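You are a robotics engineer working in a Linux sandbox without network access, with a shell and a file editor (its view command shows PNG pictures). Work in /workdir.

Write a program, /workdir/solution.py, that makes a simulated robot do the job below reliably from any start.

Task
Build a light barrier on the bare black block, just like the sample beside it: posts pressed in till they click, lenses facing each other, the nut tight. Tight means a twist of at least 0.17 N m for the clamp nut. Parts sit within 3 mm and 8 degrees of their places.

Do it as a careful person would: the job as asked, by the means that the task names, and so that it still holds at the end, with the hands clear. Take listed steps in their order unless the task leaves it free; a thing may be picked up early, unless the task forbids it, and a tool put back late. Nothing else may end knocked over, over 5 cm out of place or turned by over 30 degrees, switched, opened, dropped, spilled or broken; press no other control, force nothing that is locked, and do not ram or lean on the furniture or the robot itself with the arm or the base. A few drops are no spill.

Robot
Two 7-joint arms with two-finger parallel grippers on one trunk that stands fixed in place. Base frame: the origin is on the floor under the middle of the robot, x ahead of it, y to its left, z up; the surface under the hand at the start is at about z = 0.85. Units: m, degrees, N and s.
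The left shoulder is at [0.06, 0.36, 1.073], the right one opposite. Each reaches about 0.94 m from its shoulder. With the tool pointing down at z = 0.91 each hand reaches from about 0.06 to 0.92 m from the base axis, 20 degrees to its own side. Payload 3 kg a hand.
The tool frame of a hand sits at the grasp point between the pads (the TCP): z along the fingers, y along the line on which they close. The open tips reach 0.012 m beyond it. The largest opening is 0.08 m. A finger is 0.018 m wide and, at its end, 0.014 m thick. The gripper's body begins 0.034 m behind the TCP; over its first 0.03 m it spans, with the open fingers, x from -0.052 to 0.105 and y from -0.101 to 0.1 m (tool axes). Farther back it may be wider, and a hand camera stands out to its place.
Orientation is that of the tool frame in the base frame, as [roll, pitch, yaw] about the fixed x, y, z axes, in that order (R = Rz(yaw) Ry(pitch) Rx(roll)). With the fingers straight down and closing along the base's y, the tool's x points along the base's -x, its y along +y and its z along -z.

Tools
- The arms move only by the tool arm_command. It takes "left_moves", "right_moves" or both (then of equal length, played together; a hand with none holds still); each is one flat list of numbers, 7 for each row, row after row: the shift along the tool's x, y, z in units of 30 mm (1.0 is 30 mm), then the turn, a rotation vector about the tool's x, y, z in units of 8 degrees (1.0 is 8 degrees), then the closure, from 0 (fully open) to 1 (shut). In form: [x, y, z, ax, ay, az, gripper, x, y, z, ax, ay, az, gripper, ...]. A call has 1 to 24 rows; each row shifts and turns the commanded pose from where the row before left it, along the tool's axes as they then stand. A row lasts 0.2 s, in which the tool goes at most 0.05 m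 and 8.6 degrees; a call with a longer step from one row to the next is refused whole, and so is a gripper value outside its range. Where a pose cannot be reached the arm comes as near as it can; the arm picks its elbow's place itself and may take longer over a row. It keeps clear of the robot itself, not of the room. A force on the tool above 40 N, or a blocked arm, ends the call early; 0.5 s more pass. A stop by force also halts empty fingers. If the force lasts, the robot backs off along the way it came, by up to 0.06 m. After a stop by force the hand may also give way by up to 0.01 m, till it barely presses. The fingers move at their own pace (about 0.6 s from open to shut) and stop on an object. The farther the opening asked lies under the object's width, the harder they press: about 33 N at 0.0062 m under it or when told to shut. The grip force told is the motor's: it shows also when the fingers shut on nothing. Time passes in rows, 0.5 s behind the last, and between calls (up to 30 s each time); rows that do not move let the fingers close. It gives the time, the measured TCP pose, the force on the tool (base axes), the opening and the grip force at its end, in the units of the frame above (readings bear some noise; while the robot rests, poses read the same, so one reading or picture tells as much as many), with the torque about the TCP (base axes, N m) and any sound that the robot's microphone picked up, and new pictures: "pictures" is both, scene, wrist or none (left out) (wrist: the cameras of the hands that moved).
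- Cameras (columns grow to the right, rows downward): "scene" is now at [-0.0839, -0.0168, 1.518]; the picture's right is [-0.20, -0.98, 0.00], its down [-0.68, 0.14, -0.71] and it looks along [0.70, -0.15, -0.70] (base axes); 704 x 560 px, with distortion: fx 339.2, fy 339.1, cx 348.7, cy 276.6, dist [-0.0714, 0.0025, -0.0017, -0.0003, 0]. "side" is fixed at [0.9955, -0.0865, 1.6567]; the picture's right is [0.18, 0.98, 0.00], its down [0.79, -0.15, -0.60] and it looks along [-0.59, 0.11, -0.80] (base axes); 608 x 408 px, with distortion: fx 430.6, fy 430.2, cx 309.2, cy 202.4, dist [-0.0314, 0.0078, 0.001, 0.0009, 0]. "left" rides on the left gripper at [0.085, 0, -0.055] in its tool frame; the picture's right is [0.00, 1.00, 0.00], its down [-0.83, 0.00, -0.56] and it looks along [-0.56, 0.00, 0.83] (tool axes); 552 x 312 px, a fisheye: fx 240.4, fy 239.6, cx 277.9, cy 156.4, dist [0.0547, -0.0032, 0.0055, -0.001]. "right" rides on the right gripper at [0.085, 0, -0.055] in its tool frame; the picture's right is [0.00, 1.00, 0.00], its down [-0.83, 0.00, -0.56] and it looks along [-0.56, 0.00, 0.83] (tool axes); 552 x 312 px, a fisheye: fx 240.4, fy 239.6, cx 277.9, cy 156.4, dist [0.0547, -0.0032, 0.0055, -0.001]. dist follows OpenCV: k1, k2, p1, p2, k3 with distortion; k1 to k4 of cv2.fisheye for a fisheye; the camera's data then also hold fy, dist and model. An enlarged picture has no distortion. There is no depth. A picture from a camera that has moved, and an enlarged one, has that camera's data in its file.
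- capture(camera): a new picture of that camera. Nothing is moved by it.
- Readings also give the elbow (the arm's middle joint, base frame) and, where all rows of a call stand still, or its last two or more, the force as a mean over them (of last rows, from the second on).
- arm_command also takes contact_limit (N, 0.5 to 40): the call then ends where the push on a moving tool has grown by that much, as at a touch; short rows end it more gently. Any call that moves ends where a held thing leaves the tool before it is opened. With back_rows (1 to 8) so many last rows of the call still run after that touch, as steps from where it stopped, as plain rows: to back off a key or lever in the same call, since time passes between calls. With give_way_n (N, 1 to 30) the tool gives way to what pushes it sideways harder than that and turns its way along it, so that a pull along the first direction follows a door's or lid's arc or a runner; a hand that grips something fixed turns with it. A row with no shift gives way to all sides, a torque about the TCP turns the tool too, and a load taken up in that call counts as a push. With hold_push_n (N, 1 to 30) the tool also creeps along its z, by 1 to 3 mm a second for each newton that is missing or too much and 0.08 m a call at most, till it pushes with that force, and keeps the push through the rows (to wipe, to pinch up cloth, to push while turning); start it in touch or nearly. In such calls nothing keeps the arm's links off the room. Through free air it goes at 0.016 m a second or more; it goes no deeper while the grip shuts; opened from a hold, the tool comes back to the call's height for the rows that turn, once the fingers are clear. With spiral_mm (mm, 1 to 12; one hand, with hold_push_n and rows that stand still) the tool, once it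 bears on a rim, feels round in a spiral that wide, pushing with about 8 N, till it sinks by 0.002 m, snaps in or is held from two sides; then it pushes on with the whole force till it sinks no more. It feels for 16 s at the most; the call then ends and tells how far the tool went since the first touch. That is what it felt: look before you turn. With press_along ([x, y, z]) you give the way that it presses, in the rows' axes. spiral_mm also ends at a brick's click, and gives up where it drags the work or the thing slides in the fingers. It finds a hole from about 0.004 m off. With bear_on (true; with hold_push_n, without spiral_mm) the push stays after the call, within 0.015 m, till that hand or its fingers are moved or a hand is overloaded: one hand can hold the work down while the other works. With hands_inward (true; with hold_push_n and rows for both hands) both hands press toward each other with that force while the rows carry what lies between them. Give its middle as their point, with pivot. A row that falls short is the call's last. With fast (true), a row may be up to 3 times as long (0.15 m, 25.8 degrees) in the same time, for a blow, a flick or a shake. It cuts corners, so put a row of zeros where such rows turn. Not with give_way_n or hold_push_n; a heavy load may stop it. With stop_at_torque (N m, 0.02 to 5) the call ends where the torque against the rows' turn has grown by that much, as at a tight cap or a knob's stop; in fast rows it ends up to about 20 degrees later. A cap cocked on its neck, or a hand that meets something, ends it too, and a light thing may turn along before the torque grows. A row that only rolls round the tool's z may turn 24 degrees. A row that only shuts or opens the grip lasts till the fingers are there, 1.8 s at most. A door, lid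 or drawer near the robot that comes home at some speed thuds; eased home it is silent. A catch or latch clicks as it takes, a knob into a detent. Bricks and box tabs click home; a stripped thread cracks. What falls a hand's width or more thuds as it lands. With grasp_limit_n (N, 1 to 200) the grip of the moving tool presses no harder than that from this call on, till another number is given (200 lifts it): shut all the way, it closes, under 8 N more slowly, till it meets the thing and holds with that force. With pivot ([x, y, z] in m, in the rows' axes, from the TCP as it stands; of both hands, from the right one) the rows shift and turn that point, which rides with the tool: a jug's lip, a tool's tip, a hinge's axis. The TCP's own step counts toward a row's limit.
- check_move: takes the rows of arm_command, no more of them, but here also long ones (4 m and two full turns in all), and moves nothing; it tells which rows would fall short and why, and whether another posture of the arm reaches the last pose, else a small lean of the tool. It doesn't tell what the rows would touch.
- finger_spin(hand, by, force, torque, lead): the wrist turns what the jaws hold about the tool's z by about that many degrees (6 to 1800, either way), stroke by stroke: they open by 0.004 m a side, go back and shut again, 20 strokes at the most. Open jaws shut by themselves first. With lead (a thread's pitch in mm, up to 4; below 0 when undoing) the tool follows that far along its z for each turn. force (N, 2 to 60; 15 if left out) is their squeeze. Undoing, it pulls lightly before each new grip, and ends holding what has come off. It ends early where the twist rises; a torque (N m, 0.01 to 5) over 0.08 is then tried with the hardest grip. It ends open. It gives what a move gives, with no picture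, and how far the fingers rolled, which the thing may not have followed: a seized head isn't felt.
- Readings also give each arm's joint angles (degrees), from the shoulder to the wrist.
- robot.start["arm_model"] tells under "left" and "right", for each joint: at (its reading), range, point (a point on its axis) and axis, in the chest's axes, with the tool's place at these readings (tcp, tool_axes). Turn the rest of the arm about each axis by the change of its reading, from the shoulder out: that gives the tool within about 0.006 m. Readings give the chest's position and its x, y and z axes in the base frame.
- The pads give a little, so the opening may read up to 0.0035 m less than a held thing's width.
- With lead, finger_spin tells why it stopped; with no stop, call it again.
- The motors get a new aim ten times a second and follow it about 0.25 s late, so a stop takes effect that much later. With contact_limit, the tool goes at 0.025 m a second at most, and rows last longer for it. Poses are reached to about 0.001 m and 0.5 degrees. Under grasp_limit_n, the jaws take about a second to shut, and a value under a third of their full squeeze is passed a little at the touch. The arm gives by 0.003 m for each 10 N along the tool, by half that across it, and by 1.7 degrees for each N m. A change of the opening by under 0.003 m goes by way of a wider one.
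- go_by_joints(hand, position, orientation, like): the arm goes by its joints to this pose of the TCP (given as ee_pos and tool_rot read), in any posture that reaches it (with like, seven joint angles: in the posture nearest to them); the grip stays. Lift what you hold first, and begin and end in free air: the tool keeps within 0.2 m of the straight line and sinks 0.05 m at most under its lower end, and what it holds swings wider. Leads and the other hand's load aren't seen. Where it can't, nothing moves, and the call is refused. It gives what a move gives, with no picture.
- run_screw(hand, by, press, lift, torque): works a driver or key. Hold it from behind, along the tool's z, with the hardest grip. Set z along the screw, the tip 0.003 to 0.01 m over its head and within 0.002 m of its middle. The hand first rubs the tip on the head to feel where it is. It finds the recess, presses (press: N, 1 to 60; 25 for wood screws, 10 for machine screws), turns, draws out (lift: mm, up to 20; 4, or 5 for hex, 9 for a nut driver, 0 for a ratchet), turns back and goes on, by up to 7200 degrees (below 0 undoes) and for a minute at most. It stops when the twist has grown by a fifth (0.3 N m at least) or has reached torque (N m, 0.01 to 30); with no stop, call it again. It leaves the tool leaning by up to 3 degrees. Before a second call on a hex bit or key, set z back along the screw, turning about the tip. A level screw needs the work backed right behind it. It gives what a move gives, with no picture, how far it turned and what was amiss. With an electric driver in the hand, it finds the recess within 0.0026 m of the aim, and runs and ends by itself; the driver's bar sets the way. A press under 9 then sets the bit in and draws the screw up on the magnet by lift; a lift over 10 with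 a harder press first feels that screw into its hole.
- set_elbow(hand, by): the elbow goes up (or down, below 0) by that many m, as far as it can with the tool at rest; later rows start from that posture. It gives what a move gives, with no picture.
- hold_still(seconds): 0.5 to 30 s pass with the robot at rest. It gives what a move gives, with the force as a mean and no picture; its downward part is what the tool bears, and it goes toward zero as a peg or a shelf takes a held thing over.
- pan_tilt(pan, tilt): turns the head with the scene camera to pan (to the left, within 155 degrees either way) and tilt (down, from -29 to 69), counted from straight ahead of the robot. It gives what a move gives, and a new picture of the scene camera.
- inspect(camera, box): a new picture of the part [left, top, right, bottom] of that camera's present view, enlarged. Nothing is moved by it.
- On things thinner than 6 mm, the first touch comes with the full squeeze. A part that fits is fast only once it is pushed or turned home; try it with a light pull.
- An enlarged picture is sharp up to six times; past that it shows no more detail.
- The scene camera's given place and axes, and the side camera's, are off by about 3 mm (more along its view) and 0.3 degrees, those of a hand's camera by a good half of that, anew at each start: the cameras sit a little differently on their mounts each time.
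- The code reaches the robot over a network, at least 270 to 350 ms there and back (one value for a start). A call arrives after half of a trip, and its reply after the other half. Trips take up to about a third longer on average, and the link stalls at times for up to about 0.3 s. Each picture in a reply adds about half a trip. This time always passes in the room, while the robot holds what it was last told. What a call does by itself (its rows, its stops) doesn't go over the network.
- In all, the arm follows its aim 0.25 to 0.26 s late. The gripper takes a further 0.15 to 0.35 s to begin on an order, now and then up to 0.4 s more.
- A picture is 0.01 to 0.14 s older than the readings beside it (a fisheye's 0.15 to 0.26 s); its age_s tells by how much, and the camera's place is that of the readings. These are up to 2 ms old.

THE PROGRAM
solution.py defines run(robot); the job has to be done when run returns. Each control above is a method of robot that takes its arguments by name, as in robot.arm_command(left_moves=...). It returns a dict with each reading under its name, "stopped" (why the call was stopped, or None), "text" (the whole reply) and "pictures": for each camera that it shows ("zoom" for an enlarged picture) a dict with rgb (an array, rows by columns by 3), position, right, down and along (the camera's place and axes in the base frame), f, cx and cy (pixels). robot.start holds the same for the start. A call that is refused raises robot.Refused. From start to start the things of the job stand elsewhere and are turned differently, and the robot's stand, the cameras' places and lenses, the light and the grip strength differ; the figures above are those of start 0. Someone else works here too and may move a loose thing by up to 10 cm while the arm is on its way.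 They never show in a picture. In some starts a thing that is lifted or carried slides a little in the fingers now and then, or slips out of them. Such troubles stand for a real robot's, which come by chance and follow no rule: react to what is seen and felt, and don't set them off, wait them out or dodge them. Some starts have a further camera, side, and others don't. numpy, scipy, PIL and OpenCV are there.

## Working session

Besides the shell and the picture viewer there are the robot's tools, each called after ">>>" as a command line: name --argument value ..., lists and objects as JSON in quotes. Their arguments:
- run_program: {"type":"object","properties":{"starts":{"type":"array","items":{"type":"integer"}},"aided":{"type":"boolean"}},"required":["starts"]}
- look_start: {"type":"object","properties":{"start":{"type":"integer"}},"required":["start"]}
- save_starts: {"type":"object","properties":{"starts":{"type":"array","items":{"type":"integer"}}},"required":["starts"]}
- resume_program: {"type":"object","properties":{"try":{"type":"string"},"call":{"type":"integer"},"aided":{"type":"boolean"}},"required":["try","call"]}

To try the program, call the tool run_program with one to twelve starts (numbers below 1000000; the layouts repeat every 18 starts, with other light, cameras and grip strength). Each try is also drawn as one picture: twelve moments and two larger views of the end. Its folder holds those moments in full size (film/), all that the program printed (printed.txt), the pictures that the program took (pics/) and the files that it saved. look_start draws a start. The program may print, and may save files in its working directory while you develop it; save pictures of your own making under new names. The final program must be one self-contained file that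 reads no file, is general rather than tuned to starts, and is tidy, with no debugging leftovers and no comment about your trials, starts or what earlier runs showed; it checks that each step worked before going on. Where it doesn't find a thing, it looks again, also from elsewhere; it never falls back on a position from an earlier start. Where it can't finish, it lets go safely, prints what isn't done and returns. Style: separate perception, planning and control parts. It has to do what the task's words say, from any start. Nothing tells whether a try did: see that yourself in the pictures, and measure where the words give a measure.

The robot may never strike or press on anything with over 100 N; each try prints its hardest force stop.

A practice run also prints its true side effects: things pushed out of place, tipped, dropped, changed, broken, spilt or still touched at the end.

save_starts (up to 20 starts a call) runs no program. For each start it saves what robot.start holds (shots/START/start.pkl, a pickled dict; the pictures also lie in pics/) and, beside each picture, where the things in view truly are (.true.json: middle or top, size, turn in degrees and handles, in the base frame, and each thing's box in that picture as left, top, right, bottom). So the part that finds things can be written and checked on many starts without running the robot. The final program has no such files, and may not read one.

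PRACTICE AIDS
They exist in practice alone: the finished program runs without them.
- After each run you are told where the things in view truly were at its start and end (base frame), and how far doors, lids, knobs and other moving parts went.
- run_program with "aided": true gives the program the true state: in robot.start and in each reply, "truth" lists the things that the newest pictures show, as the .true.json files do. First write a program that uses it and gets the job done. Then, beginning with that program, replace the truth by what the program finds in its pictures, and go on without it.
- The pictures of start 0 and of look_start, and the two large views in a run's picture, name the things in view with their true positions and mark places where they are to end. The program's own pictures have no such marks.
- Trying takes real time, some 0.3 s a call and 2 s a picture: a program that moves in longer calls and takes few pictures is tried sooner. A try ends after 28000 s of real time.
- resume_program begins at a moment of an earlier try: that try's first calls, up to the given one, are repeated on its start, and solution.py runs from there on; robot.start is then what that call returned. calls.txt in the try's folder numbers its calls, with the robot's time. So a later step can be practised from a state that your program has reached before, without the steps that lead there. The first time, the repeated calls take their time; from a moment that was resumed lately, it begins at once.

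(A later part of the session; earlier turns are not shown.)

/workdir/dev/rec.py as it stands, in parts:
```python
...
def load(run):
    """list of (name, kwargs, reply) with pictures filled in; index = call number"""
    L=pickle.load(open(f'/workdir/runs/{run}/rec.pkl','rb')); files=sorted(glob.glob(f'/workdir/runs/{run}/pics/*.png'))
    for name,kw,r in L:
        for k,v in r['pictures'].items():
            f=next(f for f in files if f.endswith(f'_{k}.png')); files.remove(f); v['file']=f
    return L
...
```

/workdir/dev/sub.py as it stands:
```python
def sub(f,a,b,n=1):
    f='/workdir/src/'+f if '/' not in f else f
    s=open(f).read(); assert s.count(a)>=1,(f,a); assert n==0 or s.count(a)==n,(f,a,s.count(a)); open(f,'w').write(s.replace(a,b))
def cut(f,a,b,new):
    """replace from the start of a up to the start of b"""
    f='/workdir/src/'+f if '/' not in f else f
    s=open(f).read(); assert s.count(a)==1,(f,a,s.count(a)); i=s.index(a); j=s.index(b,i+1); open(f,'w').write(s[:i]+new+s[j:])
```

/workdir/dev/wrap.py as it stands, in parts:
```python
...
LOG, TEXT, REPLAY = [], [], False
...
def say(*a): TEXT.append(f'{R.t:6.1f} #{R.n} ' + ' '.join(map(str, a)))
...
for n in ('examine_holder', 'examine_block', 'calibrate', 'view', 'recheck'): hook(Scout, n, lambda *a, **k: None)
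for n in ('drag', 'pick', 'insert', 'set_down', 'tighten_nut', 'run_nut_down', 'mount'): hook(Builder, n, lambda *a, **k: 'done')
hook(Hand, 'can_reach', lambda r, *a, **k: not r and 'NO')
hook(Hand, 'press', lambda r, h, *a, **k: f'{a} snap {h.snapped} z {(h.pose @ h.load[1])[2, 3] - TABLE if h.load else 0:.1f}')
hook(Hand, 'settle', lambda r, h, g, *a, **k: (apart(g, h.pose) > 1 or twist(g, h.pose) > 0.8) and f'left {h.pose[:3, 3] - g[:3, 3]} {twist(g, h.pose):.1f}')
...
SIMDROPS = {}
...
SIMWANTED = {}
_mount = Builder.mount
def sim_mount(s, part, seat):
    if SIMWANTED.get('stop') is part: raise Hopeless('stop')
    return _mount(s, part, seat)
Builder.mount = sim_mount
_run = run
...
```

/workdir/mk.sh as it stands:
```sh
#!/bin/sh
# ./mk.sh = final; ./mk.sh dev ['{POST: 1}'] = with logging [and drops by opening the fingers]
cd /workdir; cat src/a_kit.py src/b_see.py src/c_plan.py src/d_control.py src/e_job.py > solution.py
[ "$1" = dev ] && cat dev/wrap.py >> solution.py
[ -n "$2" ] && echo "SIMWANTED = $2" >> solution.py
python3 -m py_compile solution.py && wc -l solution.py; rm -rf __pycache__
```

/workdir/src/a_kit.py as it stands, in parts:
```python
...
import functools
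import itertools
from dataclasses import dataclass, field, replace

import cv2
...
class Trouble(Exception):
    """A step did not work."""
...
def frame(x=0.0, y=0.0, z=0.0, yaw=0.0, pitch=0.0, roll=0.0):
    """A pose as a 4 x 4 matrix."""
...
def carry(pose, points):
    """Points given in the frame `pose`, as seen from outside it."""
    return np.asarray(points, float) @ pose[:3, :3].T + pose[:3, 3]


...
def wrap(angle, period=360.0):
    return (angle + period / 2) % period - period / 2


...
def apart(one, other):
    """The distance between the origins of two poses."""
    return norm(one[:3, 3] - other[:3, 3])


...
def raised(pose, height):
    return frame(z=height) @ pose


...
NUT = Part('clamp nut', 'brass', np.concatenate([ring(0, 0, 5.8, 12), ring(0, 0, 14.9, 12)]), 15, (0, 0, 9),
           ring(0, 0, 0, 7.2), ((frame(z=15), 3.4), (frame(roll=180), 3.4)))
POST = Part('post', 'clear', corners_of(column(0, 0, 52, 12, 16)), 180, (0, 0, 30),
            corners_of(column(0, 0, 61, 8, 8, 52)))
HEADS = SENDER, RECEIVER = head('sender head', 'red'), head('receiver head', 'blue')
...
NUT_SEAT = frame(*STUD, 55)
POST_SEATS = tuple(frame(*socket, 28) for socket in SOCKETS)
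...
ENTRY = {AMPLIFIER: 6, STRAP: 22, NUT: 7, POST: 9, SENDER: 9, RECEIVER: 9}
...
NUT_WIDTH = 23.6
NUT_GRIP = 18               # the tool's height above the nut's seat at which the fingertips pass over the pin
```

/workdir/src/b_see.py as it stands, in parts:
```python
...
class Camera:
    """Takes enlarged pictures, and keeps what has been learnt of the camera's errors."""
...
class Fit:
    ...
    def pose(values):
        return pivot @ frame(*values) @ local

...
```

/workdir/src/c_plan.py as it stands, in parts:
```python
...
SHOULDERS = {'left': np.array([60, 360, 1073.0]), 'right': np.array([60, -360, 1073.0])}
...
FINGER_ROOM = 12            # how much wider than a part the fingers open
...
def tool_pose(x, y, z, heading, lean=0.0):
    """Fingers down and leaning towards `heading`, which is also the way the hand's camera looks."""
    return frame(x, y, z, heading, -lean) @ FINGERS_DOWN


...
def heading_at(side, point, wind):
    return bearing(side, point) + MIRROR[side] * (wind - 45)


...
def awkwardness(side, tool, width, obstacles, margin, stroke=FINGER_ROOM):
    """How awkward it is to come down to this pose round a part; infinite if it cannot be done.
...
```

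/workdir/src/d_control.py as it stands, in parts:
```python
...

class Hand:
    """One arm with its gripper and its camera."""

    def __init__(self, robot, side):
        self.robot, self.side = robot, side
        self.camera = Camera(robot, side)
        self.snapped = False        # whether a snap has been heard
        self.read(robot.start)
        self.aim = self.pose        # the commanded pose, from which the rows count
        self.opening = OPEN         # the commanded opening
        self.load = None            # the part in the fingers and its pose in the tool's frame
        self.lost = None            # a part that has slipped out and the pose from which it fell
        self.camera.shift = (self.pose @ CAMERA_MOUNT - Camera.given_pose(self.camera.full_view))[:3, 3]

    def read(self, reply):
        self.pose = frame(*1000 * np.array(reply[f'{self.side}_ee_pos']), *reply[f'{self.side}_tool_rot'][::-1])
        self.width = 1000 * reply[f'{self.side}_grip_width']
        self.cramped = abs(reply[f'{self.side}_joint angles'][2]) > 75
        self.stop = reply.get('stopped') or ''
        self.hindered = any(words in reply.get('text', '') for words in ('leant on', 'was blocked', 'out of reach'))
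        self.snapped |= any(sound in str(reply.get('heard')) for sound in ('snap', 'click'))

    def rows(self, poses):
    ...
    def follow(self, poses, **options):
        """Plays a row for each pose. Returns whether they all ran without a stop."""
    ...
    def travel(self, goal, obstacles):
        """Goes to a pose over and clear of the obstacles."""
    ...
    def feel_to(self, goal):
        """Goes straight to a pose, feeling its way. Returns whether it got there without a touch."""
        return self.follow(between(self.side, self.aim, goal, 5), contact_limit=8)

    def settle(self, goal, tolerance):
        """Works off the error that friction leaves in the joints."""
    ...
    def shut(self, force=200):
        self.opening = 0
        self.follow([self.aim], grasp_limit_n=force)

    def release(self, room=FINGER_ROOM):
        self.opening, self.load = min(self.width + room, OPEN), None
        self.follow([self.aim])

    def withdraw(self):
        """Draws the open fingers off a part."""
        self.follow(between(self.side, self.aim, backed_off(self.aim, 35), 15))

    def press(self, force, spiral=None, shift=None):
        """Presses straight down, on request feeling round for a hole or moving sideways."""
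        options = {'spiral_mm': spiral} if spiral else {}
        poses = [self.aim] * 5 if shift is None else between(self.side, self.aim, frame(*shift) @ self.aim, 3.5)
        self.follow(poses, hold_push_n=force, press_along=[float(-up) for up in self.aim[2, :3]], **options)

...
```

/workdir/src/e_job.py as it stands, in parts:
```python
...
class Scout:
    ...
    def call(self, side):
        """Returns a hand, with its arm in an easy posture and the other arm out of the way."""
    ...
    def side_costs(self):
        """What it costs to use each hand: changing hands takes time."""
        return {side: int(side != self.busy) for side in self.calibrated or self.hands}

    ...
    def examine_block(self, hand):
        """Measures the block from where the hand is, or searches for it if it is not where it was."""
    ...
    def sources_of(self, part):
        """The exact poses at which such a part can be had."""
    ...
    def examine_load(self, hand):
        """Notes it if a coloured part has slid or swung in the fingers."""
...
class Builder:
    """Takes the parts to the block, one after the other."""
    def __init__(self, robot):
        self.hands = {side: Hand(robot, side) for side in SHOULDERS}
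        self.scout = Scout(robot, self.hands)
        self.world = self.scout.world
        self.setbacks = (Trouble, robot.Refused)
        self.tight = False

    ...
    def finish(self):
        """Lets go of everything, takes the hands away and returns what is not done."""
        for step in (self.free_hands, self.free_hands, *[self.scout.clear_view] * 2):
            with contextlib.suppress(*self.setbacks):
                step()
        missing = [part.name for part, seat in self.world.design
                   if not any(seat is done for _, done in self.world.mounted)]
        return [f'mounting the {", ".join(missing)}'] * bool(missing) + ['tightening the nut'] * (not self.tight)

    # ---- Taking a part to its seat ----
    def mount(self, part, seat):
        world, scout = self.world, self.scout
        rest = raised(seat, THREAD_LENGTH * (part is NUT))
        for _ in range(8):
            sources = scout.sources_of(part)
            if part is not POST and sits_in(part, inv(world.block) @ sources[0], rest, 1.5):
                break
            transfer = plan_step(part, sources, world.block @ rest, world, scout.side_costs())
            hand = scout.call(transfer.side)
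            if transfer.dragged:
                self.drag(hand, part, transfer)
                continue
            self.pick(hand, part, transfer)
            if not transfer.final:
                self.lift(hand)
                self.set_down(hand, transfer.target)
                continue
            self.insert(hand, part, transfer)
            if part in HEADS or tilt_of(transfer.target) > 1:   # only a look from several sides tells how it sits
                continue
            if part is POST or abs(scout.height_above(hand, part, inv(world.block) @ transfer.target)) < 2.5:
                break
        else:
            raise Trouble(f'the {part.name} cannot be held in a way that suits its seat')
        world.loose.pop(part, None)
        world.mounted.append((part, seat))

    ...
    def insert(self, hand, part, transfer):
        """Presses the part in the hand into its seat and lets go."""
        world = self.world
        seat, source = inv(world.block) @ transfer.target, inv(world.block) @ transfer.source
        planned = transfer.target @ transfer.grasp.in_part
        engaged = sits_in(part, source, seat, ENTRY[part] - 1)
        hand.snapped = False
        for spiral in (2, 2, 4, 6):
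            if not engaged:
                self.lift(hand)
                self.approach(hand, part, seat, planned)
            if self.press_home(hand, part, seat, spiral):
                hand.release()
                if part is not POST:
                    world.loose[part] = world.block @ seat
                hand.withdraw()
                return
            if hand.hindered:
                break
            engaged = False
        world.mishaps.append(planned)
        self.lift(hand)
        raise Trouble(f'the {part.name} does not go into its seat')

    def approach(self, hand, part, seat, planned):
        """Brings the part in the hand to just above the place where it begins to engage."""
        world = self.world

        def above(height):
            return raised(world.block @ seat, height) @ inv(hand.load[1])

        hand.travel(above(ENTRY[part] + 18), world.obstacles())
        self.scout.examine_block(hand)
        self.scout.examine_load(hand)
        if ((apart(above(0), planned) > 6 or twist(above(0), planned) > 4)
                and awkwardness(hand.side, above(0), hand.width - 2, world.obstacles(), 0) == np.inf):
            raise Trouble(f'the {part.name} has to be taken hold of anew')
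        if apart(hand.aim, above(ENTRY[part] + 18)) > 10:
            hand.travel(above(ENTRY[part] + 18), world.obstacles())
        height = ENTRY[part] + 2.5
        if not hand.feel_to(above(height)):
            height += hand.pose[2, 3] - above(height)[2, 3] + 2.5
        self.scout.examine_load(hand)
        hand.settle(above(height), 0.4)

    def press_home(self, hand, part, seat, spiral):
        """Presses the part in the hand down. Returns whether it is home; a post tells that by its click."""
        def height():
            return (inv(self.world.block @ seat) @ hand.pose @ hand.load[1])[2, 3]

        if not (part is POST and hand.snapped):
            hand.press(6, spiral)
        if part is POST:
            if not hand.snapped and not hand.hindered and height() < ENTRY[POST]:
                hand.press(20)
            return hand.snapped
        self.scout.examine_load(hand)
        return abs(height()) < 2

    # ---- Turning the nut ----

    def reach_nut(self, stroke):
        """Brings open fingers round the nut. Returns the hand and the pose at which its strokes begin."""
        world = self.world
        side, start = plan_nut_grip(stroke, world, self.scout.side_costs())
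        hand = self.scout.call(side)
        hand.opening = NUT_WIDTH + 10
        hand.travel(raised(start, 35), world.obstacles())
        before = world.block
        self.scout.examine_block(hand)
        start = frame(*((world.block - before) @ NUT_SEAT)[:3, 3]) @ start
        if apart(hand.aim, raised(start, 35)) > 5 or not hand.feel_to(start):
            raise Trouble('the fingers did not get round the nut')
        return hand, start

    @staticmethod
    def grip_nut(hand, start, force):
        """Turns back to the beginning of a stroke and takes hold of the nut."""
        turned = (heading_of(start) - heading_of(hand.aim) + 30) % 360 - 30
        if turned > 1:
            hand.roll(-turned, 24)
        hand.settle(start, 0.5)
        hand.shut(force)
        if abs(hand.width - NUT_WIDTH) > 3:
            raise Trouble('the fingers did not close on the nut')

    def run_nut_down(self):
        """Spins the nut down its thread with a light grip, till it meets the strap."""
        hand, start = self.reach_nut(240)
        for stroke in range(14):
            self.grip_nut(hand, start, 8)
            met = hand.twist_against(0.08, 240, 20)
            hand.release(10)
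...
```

```bash
cd /workdir && sed -n 345,672p src/c_plan.py; cat dev/sub.py
```

```text
SKEWS = (0, 20, -20, 35, -35)
CANTS = {AMPLIFIER: (0, 12, -12)}   # its seat is so low that the hand may have to tip sideways to clear the sample
TIPPINGS = [tool_pose(0, 0, 0, 0, lean) for lean in (22, 29, 35, 47, -43, -49, -55, -61, -68)]


@dataclass(frozen=True, eq=False)
class Grasp:
    in_part: np.ndarray     # the tool's pose in the part's frame
    width: float
    cost: float
    square: bool            # the pads lie flat on the part's body, so that it can be placed exactly
    skew: bool              # they meet its edges, which only serves to fetch it out of a corner


@functools.lru_cache(None)
def grasps_of(part, face):
    """The ways to hold a part that lies on this face, the plainest first."""
    is_round = part is NUT and face in (0, 5)
    grasps = []
    for turn, skew in itertools.product(range(0, 360, 30 if is_round else 90), SKEWS[:1 if is_round else None]):
        laid = frame(yaw=turn) @ FACES[face] @ frame(*-np.array(part.core))
        body, hull = carry(laid, part.corners), carry(laid, part.hull)
        length, width, _ = np.ptp(hull, axis=0)
        cos, sin = np.cos(np.radians(skew)), abs(np.sin(np.radians(skew)))
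        across = min(width * cos + length * sin, (width + 18 * sin) / cos)
        square = not skew and width < np.ptp(body[:, 1]) + 0.5
        flank = body[body[:, 1] > body[:, 1].max() - 1, 2].max()    # how high its side reaches above the core
        room = max(np.ptp(body[:, 0]) / 2 - 4.5, 4) if square else 0 if skew else 4
        depths = [depth for depth in DEPTHS if depth + flank >= 4.5 and hull[:, 2].min() < -depth - 1]
        for shift, depth, lean in itertools.product([at for at in SHIFTS if abs(at) <= room], depths, LEANS):
            height = 12 * np.cos(np.radians(lean)) + 9 * abs(np.sin(np.radians(lean))) - depth
            tool = tool_pose(shift, hull[:, 1].max() - width / 2, height, skew, lean)
            cost = (across / 15 + 12 / (depth + flank) + abs(shift) / 6 + (abs(lean) + 5 * bool(lean)) / 12
                    + 4 * (not square) + abs(skew) / 10)
            if carry(inv(tool), hull)[:, 2].min() > -33 and across + 6 < OPEN:
                grasps.append(Grasp(inv(laid) @ tool, across, cost, square, bool(skew)))
    return sorted(grasps, key=lambda grasp: grasp.cost)


def seating_grasps(part, face):
    """Those ways to hold a part on this face in which it could be stood upright."""
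    grasps = [grasp for lying_on in {0, face} for grasp in grasps_of(part, lying_on)
              if grasp.square and tilt_of(grasp.in_part) > 180 - TILT_LIMIT
              and tilt_of(FACES[face] @ grasp.in_part) > 180 - TILT_LIMIT]
    return sorted(grasps, key=lambda grasp: grasp.cost)


def from_table(part, face, grasps):
    """Those of the grasps that can be had when the part lies on the table on this face."""
    lying = part.laid(FACES[face])
    return [grasp for grasp in grasps if clears_table(lying @ grasp.in_part, hand_boxes(grasp.width))]


@dataclass
class Transfer:
    side: str
    grasp: Grasp
    source: np.ndarray
    target: np.ndarray
    cost: float
    final: bool = False     # the target is the part's seat
    dragged: bool = False   # the fingers stay shut and draw the part along under their tips


def cheapest(transfers):
    return min(filter(None, transfers), key=lambda transfer: transfer.cost, default=None)


def varied(holds, count=10):
    """The cheapest holds that differ in the hand or in the way it points, the plainest grasp first."""
    kept = []
    for hold in sorted(holds, key=lambda hold: hold[2]):
        if len(kept) < count and all(hold[0] != side or twist(hold[1].in_part, grasp.in_part) > 10
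                                     for side, grasp, *_ in kept):
            kept.append(hold)
    return sorted(kept, key=lambda hold: hold[1].cost)


def alike(part, pose):
    """The poses that put a part in the same place."""
    turns = {NUT: range(0, 360, 45), POST: (0, 180)}.get(part, (0,))
    return [pose @ frame(yaw=turn) for turn in turns]


def canted(part, seat, angle):
    """The pose in which a part stands in its seat on one long edge. It drops flat when it is let go."""
    turn = frame(z=ENTRY[part] / 2, roll=angle) @ frame(z=-ENTRY[part] / 2)
    return raised(seat @ turn, -carry(turn, part.hull)[:, 2].min())


def sits_in(part, pose, seat, play):
    """Whether a part stands in its seat, or at most `play` above it."""
    x, y, z = (pose - seat)[:3, 3]
    askew = tilt_of(pose) if part is NUT else twist(pose, nearest(pose, alike(part, seat)))
    return np.hypot(x, y) < 2.5 and -2 < z < play and askew < 4 + play


def free_spots(world, obstacles, near, count):
    """Bare places on the table, some way apart and well away from tall things, the nearest first."""
    room = np.where(obstacles[:, 2] > TABLE + 70, 100, 42)
    chosen = []
    for spot in world.bare_table[np.argsort(norm(world.bare_table - near, axis=1))]:
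        if (len(chosen) < count and all(norm(spot - other) > 35 for other in chosen)
                and np.all(norm(obstacles[:, :2] - spot[:2], axis=1) > room)):
            chosen.append(spot)
    return chosen


def toppled(part, turn):
    """The turn in which a part comes to rest if it is let go in this one, or None if that is unsure."""
    pitches = np.arange(-120, 121)
    x, _, z = carry(turn, part.hull - part.centre).T
    slopes = np.diff((np.outer(np.sin(np.radians(pitches)), x) - np.outer(np.cos(np.radians(pitches)), z)).max(1))
    rests = []
    for start in (114, 126):
        way = 1 if slopes[start] < 0 else -1
        rests.append(pitches[start] + way * np.argmax(way * slopes[start::way] > 0))
    return frame(pitch=max(rests)) @ turn if np.ptp(rests) < 3 else None


@functools.lru_cache(None)
def tumbles(part, face, grasp):
    """Lists (turn, drop, cost): ways to let a part go so far tipped that it comes to rest nearer to upright."""
    ways, boxes = [], hand_boxes(0)
    for tool in () if grasp.skew else TIPPINGS:
        turn = tool @ inv(grasp.in_part)
        turn[:3, 3] = 0
        tool = part.laid(turn) @ grasp.in_part
        drop = max(4.5 - headroom(tool, boxes[4:]), 1.5 - headroom(tool, boxes[:4]), 0)
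        landing = toppled(part, turn) if drop < 13 else None
        if landing is not None and (tilt_of(landing) < 5 or tilt_of(landing) < tilt_of(FACES[face]) - 60):
            ways.append((turn, drop, 4 + twist(turn, landing) / 15 + drop / 4 + tilt_of(landing) / 9))
    return ways


class Move:
    """Works out how to take a part from where it lies towards its seat."""

    def __init__(self, part, source, seat, world, side_costs):
        self.part, self.source, self.world, self.side_costs = part, source, world, side_costs
        self.face = face_of(source)
        self.yaw = yaw_of(part.levelled(source) @ inv(FACES[self.face]))
        self.obstacles = world.obstacles(but=source)
        self.seat = min((canted(part, seat, angle) for angle in CANTS.get(part, (0,))), key=self.seat_cost)

    def cost_at(self, side, tool, width, margin, stroke=FINGER_ROOM):
        """How awkward a pose is, and all the more if it has failed before."""
        cost = awkwardness(side, tool, width, self.obstacles, margin, stroke)
        if cost < np.inf:
            cost += 4 * sum(apart(tool, other) < 15 and twist(tool, other) < 25 for other in self.world.mishaps) ** 2
        return cost

    def holds(self, pose, grasps, margin):
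        """Yields (side, grasp, cost) for each way to have the fingers round the part at `pose`."""
        for grasp, (side, side_cost) in itertools.product(grasps, self.side_costs.items()):
            cost = side_cost + grasp.cost + self.cost_at(side, pose @ grasp.in_part, grasp.width, margin)
            if cost < np.inf:
                yield side, grasp, cost

    def least_cost(self, pose, grasps, margin):
        """What the easiest of these holds costs."""
        least = np.inf
        for _, grasp, cost in self.holds(pose, grasps, margin):
            if grasp.cost >= least:
                break
            least = min(least, cost)
        return least

    def seat_cost(self, seat):
        return self.least_cost(seat, from_table(self.part, 0, seating_grasps(self.part, 0)), 2.4) + tilt_of(seat) / 4

    def is_wedged(self):
        """Whether the part is hard to get at where it lies."""
        return self.least_cost(self.source, grasps_of(self.part, self.face), 6) > 18

    def best_transfer(self, source, holds, targets, margin):
        """The easiest way to take the part from `source` to one of `targets` with one of the holds, or None."""
        best = Transfer(None, None, source, None, np.inf)
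        for side, grasp, cost in holds:
            if grasp.cost >= best.cost:
                break
            for target in targets if cost < best.cost else ():
                place = target @ grasp.in_part
                total = (cost + self.cost_at(side, place, grasp.width, margin)
                         + abs(wind_of(side, place) - wind_of(side, source @ grasp.in_part)) / 400)
                if total < best.cost:
                    best = Transfer(side, grasp, source, target, total)
        return best if best.side else None

    def direct(self):
        """A transfer straight to the seat, or None."""
        picks = self.holds(self.source, seating_grasps(self.part, self.face), 6)
        transfer = self.best_transfer(self.source, picks, alike(self.part, self.seat), 2.4)
        return transfer and replace(transfer, final=True)

    def detour(self):
        """A transfer to a bare place from where the way is easier, or None. Its cost covers all the way."""
        picks = list(self.holds(self.source, grasps_of(self.part, self.face), 6))
        spots = free_spots(self.world, self.obstacles, (self.source[:3, 3] + self.seat[:3, 3]) / 2, 16)
        return cheapest([self.relay(varied(picks), spots), self.tumble(picks, spots) if self.face else None])

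    def ways_on(self):
        """The holds by which the part could go on if it lay free, with the cost of all but taking it."""
        part, face = self.part, self.face
        ways = [hold for seat in alike(part, self.seat)[:2]
                for hold in varied(self.holds(seat, from_table(part, face, seating_grasps(part, face)), 2.4))]
        ways += varied([(side, grasp, side_cost + grasp.cost + extra + 3) for side, side_cost in self.side_costs.items()
                        for grasp in from_table(part, face, grasps_of(part, face) if face else ())
                        for _, _, extra in tumbles(part, face, grasp)], 4)
        return sorted(ways, key=lambda way: way[2])

    def relay(self, picks, spots):
        """Lays the part down on the same face, where it is easiest to go on with."""
        ways, best = self.ways_on(), None
        for spot, yaw in itertools.product(spots, range(0, 360, 30)):
            first = self.best_transfer(self.source, picks, [self.part.laid(FACES[self.face], spot, yaw)], 6)
            for side, grasp, cost in ways if first else ():
                if best and first.cost + cost + 0.3 > best.cost:
                    break
                cost += first.cost + self.cost_at(side, first.target @ grasp.in_part, grasp.width, 6)
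                if cost + 0.3 < (best.cost if best else np.inf):
                    best = replace(first, cost=cost)
        return best

    def tumble(self, picks, spots):
        """Tips the part on to a face that is nearer to upright."""
        ways = [(side, grasp, cost + extra, turn, drop) for side, grasp, cost in picks
                for turn, drop, extra in tumbles(self.part, self.face, grasp)]
        return cheapest(
            self.best_transfer(self.source, [(side, grasp, cost)], [
                raised(self.part.laid(turn, spot, yaw), drop) for spot in spots for yaw in range(0, 360, 30)], 12)
            for side, grasp, cost, turn, drop in varied(ways, 6))

    def ways_out(self):
        """Yields (shift, cost) for the ways to slide the part, on its level, to where it can be grasped."""
        part, source = self.part, self.source
        grasps = [grasp for grasp in grasps_of(part, self.face) if not grasp.skew]
        grasps = grasps[::len(grasps) // 120 + 1]
        bottom = carry(source, part.hull)[:, 2].min()
        walls, core = self.obstacles[self.obstacles[:, 2] > bottom + 2.5], part.box[None] + [[1.5], [-1.5]]
        table = cv2.convexHull(np.float32([*self.world.table_points(), part.middle(source)])[:, :2].copy())
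        for direction in carry(frame(yaw=self.yaw), ring(0, 0, 0, 1, 16)):
            for length in range(4, 81, 4):
                target = frame(*length * direction) @ source
                borne = (cv2.pointPolygonTest(table, part.middle(target)[:2].tolist(), False) > 0 if bottom < TABLE + 20
                         else on_block(part.middle(target), self.world.block, 8))
                if not borne or gaps(walls, target, core).min() == 0:
                    break
                if length in (8, 16, 28, 44, 60, 80):
                    costs = [cost for *_, cost in itertools.islice(self.holds(target, grasps, 8), 8)]
                    if costs:
                        yield length * direction, length / 25 + min(costs)

    def touches(self):
        """Yields (side, tool, cost) for the ways to set the shut fingertips on top of the part."""
        part, source = self.part, self.source
        middle, body = part.middle(source), carry(source, surface([part.corners.min(0), part.corners.max(0)]))
        spots = carry(source, part.centre + 0.35 * np.ptp(part.corners, axis=0) * grid(*[(-1, 0, 1)] * 3))
        leans = [(0, 0), *itertools.product((12, 24, 36), range(0, 360, 45))]
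        for spot, turn, (lean, way) in itertools.product(spots[spots[:, 2] > middle[2] + 1], range(0, 360, 30), leans):
            top = body[norm((body - spot)[:, :2], axis=1) < (6 if lean else 15), 2].max()
            tool = tool_pose(*spot[:2], top, self.yaw + turn + way, lean) @ frame(yaw=way)
            tool = tool @ frame(*np.sign(tool[2, :3].round(2)) * FINGERTIP)
            for side, side_cost in self.side_costs.items():
                cost = side_cost + norm((spot - middle)[:2]) / 6 + lean / 12 + self.cost_at(side, tool, 0, 4, 0)
                if cost < np.inf:
                    yield side, tool, cost

    def drag(self):
        """A way to draw the part out of a tight spot, or None."""
        touches, best = sorted(self.touches(), key=lambda touch: touch[2]), None
        ways_out = sorted(self.ways_out() if touches else (), key=lambda way: way[1])
        for (shift, rest), (side, tool, cost) in itertools.product(ways_out, touches[:150]):
            if cost + rest < (best.cost if best else np.inf):
                way = [frame(*share * shift) @ tool for share in np.linspace(0, 1, int(norm(shift) / 15) + 2)[1:]]
                cost += rest + max(self.cost_at(side, pose, 0, 4, 0) for pose in way)
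                if cost < (best.cost if best else np.inf):
                    touch = Grasp(inv(self.source) @ tool, width=0, cost=0, square=False, skew=False)
                    best = Transfer(side, touch, self.source, frame(*shift) @ self.source, cost, dragged=True)
        return best


def plan_step(part, sources, seat, world, side_costs):
    """The next transfer that brings a part from one of the sources towards its seat."""
    moves = [Move(part, source, seat, world, side_costs) for source in sources]
    best = cheapest(move.direct() for move in moves)
    if best is None or best.cost > 11:
        detour = cheapest(move.detour() for move in moves)
        best = detour if best is None or detour and detour.cost + 2 < best.cost else best
    if best is None and all(move.seat_cost(move.seat) == np.inf for move in moves):
        raise Trouble(f'there is no room for a hand at the seat of the {part.name}')
    if best is None or best.cost > 30 and all(move.is_wedged() for move in moves):
        best = cheapest(move.drag() for move in moves) or best
    if best is None:
        raise Trouble(f'there is no way to take hold of the {part.name}')
    return best


def plan_put_down(side, tool, load, width, world):
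    """A pose on the bare table at which to be rid of the part in a hand, or None."""
    part, held = load
    obstacles = world.obstacles()
    spots = free_spots(world, obstacles, tool[:3, 3], 12)
    for drop, face in itertools.product((0, 6, 12, 24), FACES):
        targets = [raised(part.laid(face, spot, yaw), drop) for spot in spots for yaw in range(0, 360, 30)]
        costs = [awkwardness(side, target @ inv(held), width, obstacles, 12) + apart(target, tool) / 100
                 + abs(wind_of(side, target @ inv(held)) - wind_of(side, tool)) / 200 for target in targets]
        if min(costs, default=np.inf) < np.inf:
            return targets[int(np.argmin(costs))]
    return None


def plan_nut_grip(stroke, world, side_costs):
    """The side and the pose with which to begin a clockwise stroke on the nut."""
    nut = world.block @ NUT_SEAT
    obstacles, place = world.obstacles(but=nut), carry(nut, (0, 0, NUT_GRIP))
    options = []
    for side, wind in itertools.product(side_costs, range(-140, 141, 10)):
        start = tool_pose(*place, heading_at(side, place, wind))
        costs = [awkwardness(side, start @ frame(yaw=angle), NUT_WIDTH - 2, obstacles, 6)
                 for angle in np.linspace(0, stroke, stroke // 10 + 1)]
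        options.append((max(costs) + side_costs[side], side, start))
    cost, side, start = min(options, key=lambda option: option[0])
    if cost == np.inf:
        raise Trouble('there is no room to turn the nut')
    return side, start
def sub(f,a,b,n=1):
    f='/workdir/src/'+f if '/' not in f else f
    s=open(f).read(); assert s.count(a)>=1,(f,a); assert n==0 or s.count(a)==n,(f,a,s.count(a)); open(f,'w').write(s.replace(a,b))
def cut(f,a,b,new):
    """replace from the start of a up to the start of b"""
    f='/workdir/src/'+f if '/' not in f else f
    s=open(f).read(); assert s.count(a)==1,(f,a,s.count(a)); i=s.index(a); j=s.index(b,i+1); open(f,'w').write(s[:i]+new+s[j:])
```

```bash
cd /workdir/dev && python3 - <<'E'
from sub import *
sub('a_kit.py','import itertools\n','import itertools\nimport re\n')
sub('a_kit.py',"""NUT_GRIP = 18               # the tool's height above the nut's seat at which the fingertips pass over the pin
""","""NUT_GRIP = 18               # the tool's height above the nut's seat at which the fingertips pass over the pin
POST_WIDTH = 16
POST_GRIP = 47              # the tool's height above a post's seat at which the palm stays clear of the heads
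""")
cut('d_control.py','class Hand:','        self.read(robot.start)','''@dataclass
class Ear:
    """What has been heard of the catches that hold the posts."""
    snapped: bool = False       # one has taken
    popped: np.ndarray = None   # where the tool was when one let go, unless it has taken again

    def listen(self, reply, tool):
        for sound in re.findall('snap|click|pop', str(reply.get('heard'))):
            self.snapped, self.popped = (False, tool) if sound == 'pop' else (True, None)


class Hand:
    """One arm with its gripper and its camera."""

    def __init__(self, robot, side, ear):
        self.robot, self.side, self.ear = robot, side, ear
        self.camera = Camera(robot, side)
''')
sub('d_control.py',"""        self.snapped |= any(sound in str(reply.get('heard')) for sound in ('snap', 'click'))
""","""        self.ear.listen(reply, self.pose)
""")
cut('c_plan.py','def plan_nut_grip','    return side, start','''def easiest_grip(name, grips, width, stroke, obstacles, side_costs):
    """Of several (side, tool), the one at which it is easiest to hold a mounted part and turn it by `stroke`."""
    costs = [side_costs[side] + max(awkwardness(side, tool @ frame(yaw=angle), width - 2, obstacles, 6)
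                                    for angle in np.linspace(0, stroke, stroke // 10 + 1)) for side, tool in grips]
    if min(costs) == np.inf:
        raise Trouble(f'there is no room for a hand at the {name}')
    return grips[int(np.argmin(costs))]


def plan_post_grip(seat, world, side_costs):
    """The side and the pose with which to hold a mounted post, together with a head that is on it."""
    post, obstacles = world.block @ seat, world.obstacles()
    grips = [(side, post @ tool_pose(0, 0, POST_GRIP + lean / 5, heading, lean))
             for side, heading, lean in itertools.product(side_costs, (0, 180), (0, 15))]
    others = obstacles[norm((obstacles - post[:3, 3])[:, :2], axis=1) > 18]
    return easiest_grip(POST.name, grips, POST_WIDTH, 0, others, side_costs)


def plan_nut_grip(stroke, world, side_costs):
    """The side and the pose with which to begin a clockwise stroke on the nut."""
    nut = world.block @ NUT_SEAT
    place = carry(nut, (0, 0, NUT_GRIP))
    grips = [(side, tool_pose(*place, heading_at(side, place, wind)))
             for side, wind in itertools.product(side_costs, range(-140, 141, 10))]
    return easiest_grip(NUT.name, grips, NUT_WIDTH, stroke, world.obstacles(but=nut), side_costs)
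''')
sub('c_plan.py',"world.obstacles(but=nut), side_costs)\n    return side, start\n","world.obstacles(but=nut), side_costs)\n")
sub('e_job.py',"""        self.hands = {side: Hand(robot, side) for side in SHOULDERS}
""","""        self.ear = Ear()
        self.hands = {side: Hand(robot, side, self.ear) for side in SHOULDERS}
""")
sub('e_job.py',"""        return [f'mounting the {", ".join(missing)}'] * bool(missing) + ['tightening the nut'] * (not self.tight)
""","""        return ([f'mounting the {", ".join(missing)}'] * bool(missing) + ['tightening the nut'] * (not self.tight)
                + ['pressing in a post that has come loose'] * (self.ear.popped is not None))
""")
sub('e_job.py',"""        for _ in range(8):
            sources = scout.sources_of(part)
""","""        for _ in range(8):
            if self.ear.popped is not None:
                self.secure_post()
            sources = scout.sources_of(part)
""")
sub('e_job.py',"        hand.snapped = False\n","        self.ear.snapped = False\n")
sub('e_job.py',"""        if not hand.feel_to(above(height)):
            height += hand.pose[2, 3] - above(height)[2, 3] + 2.5
        self.scout.examine_load(hand)
        hand.settle(above(height), 0.4)
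""","""        if not hand.feel_to(above(height)):
            height += hand.pose[2, 3] - above(height)[2, 3] + 2.5
        if not (hand.load[0] is POST and self.ear.snapped):     # a post that has slid in the fingers may be home
            self.scout.examine_load(hand)
            hand.settle(above(height), 0.4)
""".replace('hand.load[0] is POST','part is POST'))
cut('e_job.py',"        if not (part is POST and hand.snapped):","    # ---- Turning the nut ----","""        if part is POST:
            if not self.ear.snapped:
                hand.press(6, spiral)
            if not self.ear.snapped and not hand.hindered and height() < ENTRY[POST]:
                hand.press(20)
            return self.ear.snapped
        if part in HEADS:   # to feel round with a head that is already on would lever its post out of the catch
            hand.press(6)
        if part not in HEADS or height() > 5:
            hand.press(6, spiral)
        elif height() > 0.8:
            hand.press(12)
        self.scout.examine_load(hand)
        return abs(height()) < 2

    # ---- Working on mounted parts ----

    def reach(self, part, side, tool, opening):
        \"\"\"Brings open fingers round a mounted part. Returns the hand and the pose that it has come to.\"\"\"
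        world = self.world
        hand = self.scout.call(side)
        hand.opening = opening
        hand.travel(raised(tool, 45), world.obstacles())
        in_block = carry(inv(world.block), tool[:3, 3])
        self.scout.examine_block(hand)
        tool = frame(*carry(world.block, in_block) - tool[:3, 3]) @ tool
        if apart(hand.aim, raised(tool, 45)) > 5 or not hand.feel_to(tool):
            raise Trouble(f'the fingers did not get round the {part.name}')
        return hand, tool

    def secure_post(self):
        \"\"\"Lifts the post that has popped out of its catch a little, and presses it in till it clicks again.\"\"\"
        world, ear = self.world, self.ear
        seat = min(POST_SEATS, key=lambda seat: apart(world.block @ seat, ear.popped))
        if not any(seat is done for _, done in world.mounted):
            return
        hand, tool = self.reach(POST, *plan_post_grip(seat, world, self.scout.side_costs()), POST_WIDTH + FINGER_ROOM)
        hand.settle(tool, 0.4)
        hand.shut()
        if abs(hand.width - POST_WIDTH) < 3:
            hand.feel_to(raised(hand.aim, 5))
            for force in (6, 20):
                if not ear.snapped:
                    hand.press(force)
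        hand.release()
        hand.withdraw()
        if ear.popped is not None:
            raise Trouble('a post does not click in again')

""")
cut('e_job.py',"    # ---- Turning the nut ----","    @staticmethod\n    def grip_nut",'''    def reach_nut(self, stroke):
        return self.reach(NUT, *plan_nut_grip(stroke, self.world, self.scout.side_costs()), NUT_WIDTH + 10)

''')
sub('/workdir/dev/wrap.py',"snap {h.snapped}","snap {h.ear.snapped}")
sub('/workdir/dev/wrap.py',"'tighten_nut', 'run_nut_down', 'mount')","'tighten_nut', 'run_nut_down', 'mount', 'secure_post')")
sub('/workdir/dev/wrap.py',"""    return _mount(s, part, seat)
""","""    if part in SIMWANTED.get('skip', ()): return
    return _mount(s, part, seat)
_press_home = Builder.press_home
def sim_press_home(s, hand, part, seat, spiral):
    home = _press_home(s, hand, part, seat, spiral)
    if home and part in HEADS and SIMDROPS.get('pop', 0) > 0:
        SIMDROPS['pop'] -= 1
        start = hand.aim
        for d in (1.5, 2.5, 3.5, 4.5):
            if s.ear.popped is None:
                hand.follow([start @ frame(d, 0, 0)]); r = LOG[-1][2]
                say('SIMPUSH', d, hand.pose[:3, 3] - start[:3, 3], r[hand.side + '_ft_force'])
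        hand.follow([start])
        if SIMDROPS['pop'] % 2: hand.press(15)
    return home
Builder.press_home = sim_press_home
for n in ('run_nut_down', 'tighten_nut'):
    setattr(Builder, n, lambda s, f=getattr(Builder, n): None if NUT in SIMWANTED.get('skip', ()) else f(s))
""")
E
cd /workdir; grep -n "snapped" src/*.py; awk 'length>120' src/*.py; sed -n '/def press_home/,/def grip_nut/p' src/e_job.py; ./mk.sh dev "{'skip': (AMPLIFIER, STRAP, NUT), 'pop': 2}"
```

```text
src/d_control.py:10:    snapped: bool = False       # one has taken
src/d_control.py:15:            self.snapped, self.popped = (False, tool) if sound == 'pop' else (True, None)
src/e_job.py:503:        self.ear.snapped = False
src/e_job.py:539:        if not (part is POST and self.ear.snapped):     # a post that has slid in the fingers may be home
src/e_job.py:549:            if not self.ear.snapped:
src/e_job.py:551:            if not self.ear.snapped and not hand.hindered and height() < ENTRY[POST]:
src/e_job.py:553:            return self.ear.snapped
src/e_job.py:590:                if not ear.snapped:
    def press_home(self, hand, part, seat, spiral):
        """Presses the part in the hand down. Returns whether it is home; a post tells that by its click."""
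        def height():
            return (inv(self.world.block @ seat) @ hand.pose @ hand.load[1])[2, 3]

        if part is POST:
            if not self.ear.snapped:
                hand.press(6, spiral)
            if not self.ear.snapped and not hand.hindered and height() < ENTRY[POST]:
                hand.press(20)
            return self.ear.snapped
        if part in HEADS:   # to feel round with a head that is already on would lever its post out of the catch
            hand.press(6)
        if part not in HEADS or height() > 5:
            hand.press(6, spiral)
        elif height() > 0.8:
            hand.press(12)
        self.scout.examine_load(hand)
        return abs(height()) < 2

    # ---- Working on mounted parts ----

    def reach(self, part, side, tool, opening):
        """Brings open fingers round a mounted part. Returns the hand and the pose that it has come to."""
        world = self.world
        hand = self.scout.call(side)
        hand.opening = opening
        hand.travel(raised(tool, 45), world.obstacles())
        in_block = carry(inv(world.block), tool[:3, 3])
        self.scout.examine_block(hand)
        tool = frame(*carry(world.block, in_block) - tool[:3, 3]) @ tool
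        if apart(hand.aim, raised(tool, 45)) > 5 or not hand.feel_to(tool):
            raise Trouble(f'the fingers did not get round the {part.name}')
        return hand, tool

    def secure_post(self):
        """Lifts the post that has popped out of its catch a little, and presses it in till it clicks again."""
        world, ear = self.world, self.ear
        seat = min(POST_SEATS, key=lambda seat: apart(world.block @ seat, ear.popped))
        if not any(seat is done for _, done in world.mounted):
            return
        hand, tool = self.reach(POST, *plan_post_grip(seat, world, self.scout.side_costs()), POST_WIDTH + FINGER_ROOM)
        hand.settle(tool, 0.4)
        hand.shut()
        if abs(hand.width - POST_WIDTH) < 3:
            hand.feel_to(raised(hand.aim, 5))
            for force in (6, 20):
                if not ear.snapped:
                    hand.press(force)
        hand.release()
        hand.withdraw()
        if ear.popped is not None:
            raise Trouble('a post does not click in again')

    def reach_nut(self, stroke):
        return self.reach(NUT, *plan_nut_grip(stroke, self.world, self.scout.side_costs()), NUT_WIDTH + 10)

    @staticmethod
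    def grip_nut(hand, start, force):
2598 solution.py
```

>>> run_program --starts '[4,15,8,142]' --aided true

```text
start 4: the program ran to its end; ended at 293 s after 167 calls; force stops 0; side effects: none; picture: runs/033_start4/film.png
truly, at the start (base frame, m): barrier block middle [0.629, 0.042, 0.884], turned -43.0 degrees; sender head middle [0.669, -0.109, 0.86], turned 103.0 degrees; receiver head middle [0.633, -0.071, 0.86], turned -102.0 degrees; fibre amplifier middle [0.554, -0.023, 0.859], turned -58.0 degrees; clamp strap middle [0.777, -0.146, 0.854], turned 134.0 degrees; acrylic post middle [0.761, -0.062, 0.888], turned -45.0 degrees; acrylic post middle [0.795, -0.096, 0.888], turned -45.0 degrees; clamp nut middle [0.492, -0.037, 0.857], turned -17.0 degrees; controller power switch middle [0.77, 0.346, 0.973], turned to 18.0 degrees (shut -18.0, open 18.0); zero button middle [0.838, 0.273, 0.959], slid to -0.0 (shut 0.0, open 0.003); gate cable plug middle [0.724, 0.279, 0.878], turned -45.0 degrees; bulb test button middle [0.884, 0.227, 0.959], slid to -0.0 (shut 0.0, open 0.003); seat cable plug middle [0.771, 0.231, 0.878], turned -45.0 degrees; holder cable plug middle [0.819, 0.183, 0.878], turned -45.0 degrees; sample barrier middle [0.477, 0.125, 0.9], turned -38.0 degrees
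truly, at the end (base frame, m): barrier block middle [0.629, 0.042, 0.884], turned -43.0 degrees; sender head middle [0.618, 0.083, 0.94], turned -44.0 degrees; receiver head middle [0.67, 0.033, 0.94], turned 137.0 degrees; fibre amplifier middle [0.554, -0.023, 0.859], turned -58.0 degrees; clamp strap middle [0.777, -0.146, 0.854], turned 134.0 degrees; acrylic post middle [0.615, 0.085, 0.909], turned -43.0 degrees; acrylic post middle [0.673, 0.03, 0.909], turned -43.0 degrees; clamp nut middle [0.492, -0.037, 0.857], turned -17.0 degrees; sample barrier middle [0.477, 0.125, 0.9], turned -38.0 degrees
truly, parts that move: controller power switch turns from -18 (shut) to 18 (open) degrees: 18 at the start, 18 to 18 on the way, 18 at the end; zero button slides from 0 (shut) to 3 (open) mm: -0 at the start, -0 to -0 on the way, -0 at the end; bulb test button slides from 0 (shut) to 3 (open) mm: -0 at the start, -0 to -0 on the way, -0 at the end; sprung fixture plate slides from 0 (shut) to 4 (open) mm: -0 at the start, -0 to -0 on the way, -0 at the end
Not done: mounting the amplifier, clamp strap, clamp nut; tightening the nut.
t 292.5 calls 167

start 15: the program ran to its end; ended at 344 s after 187 calls; force stops 0; side effects: none; picture: runs/033_start15/film.png
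truly, at the start (base frame, m): barrier block middle [0.51, 0.142, 0.884], turned -38.0 degrees; sender head middle [0.359, 0.062, 0.86], turned 125.0 degrees; receiver head middle [0.591, 0.031, 0.86], turned -168.0 degrees; fibre amplifier middle [0.38, 0.003, 0.859], turned 108.0 degrees; clamp strap middle [0.426, 0.078, 0.854], turned -9.0 degrees; acrylic post middle [0.474, 0.025, 0.888], turned -37.0 degrees; acrylic post middle [0.513, -0.004, 0.888], turned -37.0 degrees; clamp nut middle [0.453, -0.053, 0.857], turned 74.0 degrees; controller power switch middle [0.629, 0.417, 0.973], turned to 18.0 degrees (shut -18.0, open 18.0); zero button middle [0.696, 0.343, 0.959], slid to -0.0 (shut 0.0, open 0.003); gate cable plug middle [0.582, 0.349, 0.878], turned -45.0 degrees; seat cable plug middle [0.63, 0.301, 0.878], turned -45.0 degrees; bulb test button middle [0.742, 0.297, 0.959], slid to -0.0 (shut 0.0, open 0.003); holder cable plug middle [0.678, 0.254, 0.878], turned -45.0 degrees; sample barrier middle [0.341, 0.221, 0.9], turned -57.0 degrees; post holder middle [0.493, 0.01, 0.86], turned -37.0 degrees
truly, at the end (base frame, m): barrier block middle [0.51, 0.142, 0.884], turned -38.0 degrees; sender head middle [0.495, 0.181, 0.94], turned -38.0 degrees; receiver head middle [0.553, 0.136, 0.94], turned 143.0 degrees; fibre amplifier middle [0.38, 0.003, 0.859], turned 108.0 degrees; clamp strap middle [0.426, 0.078, 0.854], turned -9.0 degrees; acrylic post middle [0.492, 0.183, 0.909], turned -38.0 degrees; acrylic post middle [0.555, 0.135, 0.909], turned -38.0 degrees; clamp nut middle [0.453, -0.053, 0.857], turned 74.0 degrees; controller power switch middle [0.629, 0.417, 0.973], turned to 18.0 degrees (shut -18.0, open 18.0);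 sample barrier middle [0.341, 0.221, 0.9], turned -57.0 degrees; gate cable plug middle [0.582, 0.349, 0.878], turned -45.0 degrees; zero button middle [0.696, 0.343, 0.959], slid to -0.0 (shut 0.0, open 0.003); seat cable plug middle [0.63, 0.301, 0.878], turned -45.0 degrees; bulb test button middle [0.742, 0.297, 0.959], slid to -0.0 (shut 0.0, open 0.003)
truly, parts that move: controller power switch turns from -18 (shut) to 18 (open) degrees: 18 at the start, 18 to 18 on the way, 18 at the end; zero button slides from 0 (shut) to 3 (open) mm: -0 at the start, -0 to -0 on the way, -0 at the end; bulb test button slides from 0 (shut) to 3 (open) mm: -0 at the start, -0 to -0 on the way, -0 at the end
Not done: mounting the amplifier, clamp strap, clamp nut; tightening the nut.
t 343.4 calls 187

start 8: the program ran to its end; ended at 394 s after 220 calls; force stops 0; side effects: none; picture: runs/033_start8/film.png
truly, at the start (base frame, m): barrier block middle [0.54, 0.165, 0.884], turned -57.0 degrees; sender head middle [0.384, 0.101, 0.86], turned 102.0 degrees; receiver head middle [0.416, 0.133, 0.86], turned -172.0 degrees; fibre amplifier middle [0.497, -0.006, 0.859], turned 94.0 degrees; clamp strap middle [0.658, -0.027, 0.854], turned -140.0 degrees; acrylic post middle [0.61, 0.067, 0.888], turned -50.0 degrees; acrylic post middle [0.641, 0.03, 0.888], turned -50.0 degrees; clamp nut middle [0.455, 0.099, 0.857], turned -164.0 degrees; post holder middle [0.626, 0.048, 0.86], turned -50.0 degrees; sample barrier middle [0.344, 0.218, 0.9], turned -36.0 degrees; controller power switch middle [0.664, 0.452, 0.973], turned to 18.0 degrees (shut -18.0, open 18.0); gate cable plug middle [0.618, 0.384, 0.878], turned -45.0 degrees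; zero button middle [0.732, 0.378, 0.959], slid to -0.0 (shut 0.0, open 0.003); seat cable plug middle [0.665, 0.337, 0.878], turned -45.0 degrees; bulb test button middle [0.778, 0.332, 0.959], slid to -0.0 (shut 0.0, open 0.003); holder cable plug middle [0.713, 0.289, 0.878], turned -45.0 degrees
truly, at the end (base frame, m): barrier block middle [0.54, 0.165, 0.884], turned -57.0 degrees; sender head middle [0.538, 0.208, 0.94], turned -57.0 degrees; receiver head middle [0.578, 0.146, 0.94], turned 123.0 degrees; fibre amplifier middle [0.497, -0.006, 0.859], turned 94.0 degrees; clamp strap middle [0.658, -0.027, 0.854], turned -140.0 degrees; acrylic post middle [0.58, 0.143, 0.909], turned -57.0 degrees; acrylic post middle [0.536, 0.21, 0.909], turned -57.0 degrees; clamp nut middle [0.455, 0.099, 0.857], turned -164.0 degrees; sample barrier middle [0.344, 0.218, 0.9], turned -36.0 degrees; controller power switch middle [0.664, 0.452, 0.973], turned to 18.0 degrees (shut -18.0, open 18.0); gate cable plug middle [0.618, 0.384, 0.878], turned -45.0 degrees; seat cable plug middle [0.665, 0.337, 0.878], turned -45.0 degrees; zero button middle [0.732, 0.378, 0.959], slid to -0.0 (shut 0.0, open 0.003)
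truly, parts that move: controller power switch turns from -18 (shut) to 18 (open) degrees: 18 at the start, 18 to 18 on the way, 18 at the end; zero button slides from 0 (shut) to 3 (open) mm: -0 at the start, -0 to -0 on the way, -0 at the end; bulb test button slides from 0 (shut) to 3 (open) mm: -0 at the start, -0 to -0 on the way, -0 at the end
Not done: mounting the amplifier, clamp strap, clamp nut; tightening the nut.
t 393.6 calls 220

start 142: the program ran to its end; ended at 367 s after 211 calls; force stops 0; side effects: none; picture: runs/033_start142/film.png
truly, at the start (base frame, m): barrier block middle [0.563, -0.03, 0.884], turned -146.0 degrees; sender head middle [0.443, -0.083, 0.86], turned 180.0 degrees; receiver head middle [0.552, -0.16, 0.86], turned -110.0 degrees; fibre amplifier middle [0.436, -0.012, 0.859], turned 141.0 degrees; clamp strap middle [0.596, -0.242, 0.854], turned 120.0 degrees; acrylic post middle [0.7, -0.064, 0.888], turned -52.0 degrees; acrylic post middle [0.73, -0.102, 0.888], turned -52.0 degrees; clamp nut middle [0.631, -0.15, 0.857], turned -18.0 degrees; controller power switch middle [0.735, 0.311, 0.973], turned to 18.0 degrees (shut -18.0, open 18.0); zero button middle [0.803, 0.237, 0.959], slid to -0.0 (shut 0.0, open 0.003); gate cable plug middle [0.688, 0.243, 0.878], turned -45.0 degrees; seat cable plug middle [0.736, 0.195, 0.878], turned -45.0 degrees; sample barrier middle [0.459, 0.104, 0.9], turned -58.0 degrees; bulb test button middle [0.849, 0.191, 0.959], slid to -0.0 (shut 0.0, open 0.003); holder cable plug middle [0.784, 0.147, 0.878], turned -45.0 degrees; post holder middle [0.715, -0.083, 0.86], turned -52.0 degrees
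truly, at the end (base frame, m): barrier block middle [0.544, -0.089, 0.884], turned -144.0 degrees; sender head middle [0.586, -0.085, 0.94], turned -144.0 degrees; receiver head middle [0.527, -0.128, 0.94], turned 36.0 degrees; fibre amplifier middle [0.436, -0.012, 0.859], turned 141.0 degrees; clamp strap middle [0.596, -0.242, 0.854], turned 120.0 degrees; acrylic post middle [0.525, -0.13, 0.909], turned 36.0 degrees; acrylic post middle [0.589, -0.083, 0.909], turned 36.0 degrees; clamp nut middle [0.631, -0.15, 0.857], turned -18.0 degrees; controller power switch middle [0.735, 0.311, 0.973], turned to 18.0 degrees (shut -18.0, open 18.0); sample barrier middle [0.459, 0.104, 0.9], turned -58.0 degrees
truly, parts that move: controller power switch turns from -18 (shut) to 18 (open) degrees: 18 at the start, 18 to 18 on the way, 18 at the end; zero button slides from 0 (shut) to 3 (open) mm: -0 at the start, -0 to -0 on the way, -0 at the end; bulb test button slides from 0 (shut) to 3 (open) mm: -0 at the start, -0 to -0 on the way, -0 at the end
Not done: mounting the amplifier, clamp strap, clamp nut; tightening the nut.
t 366.7 calls 211
```

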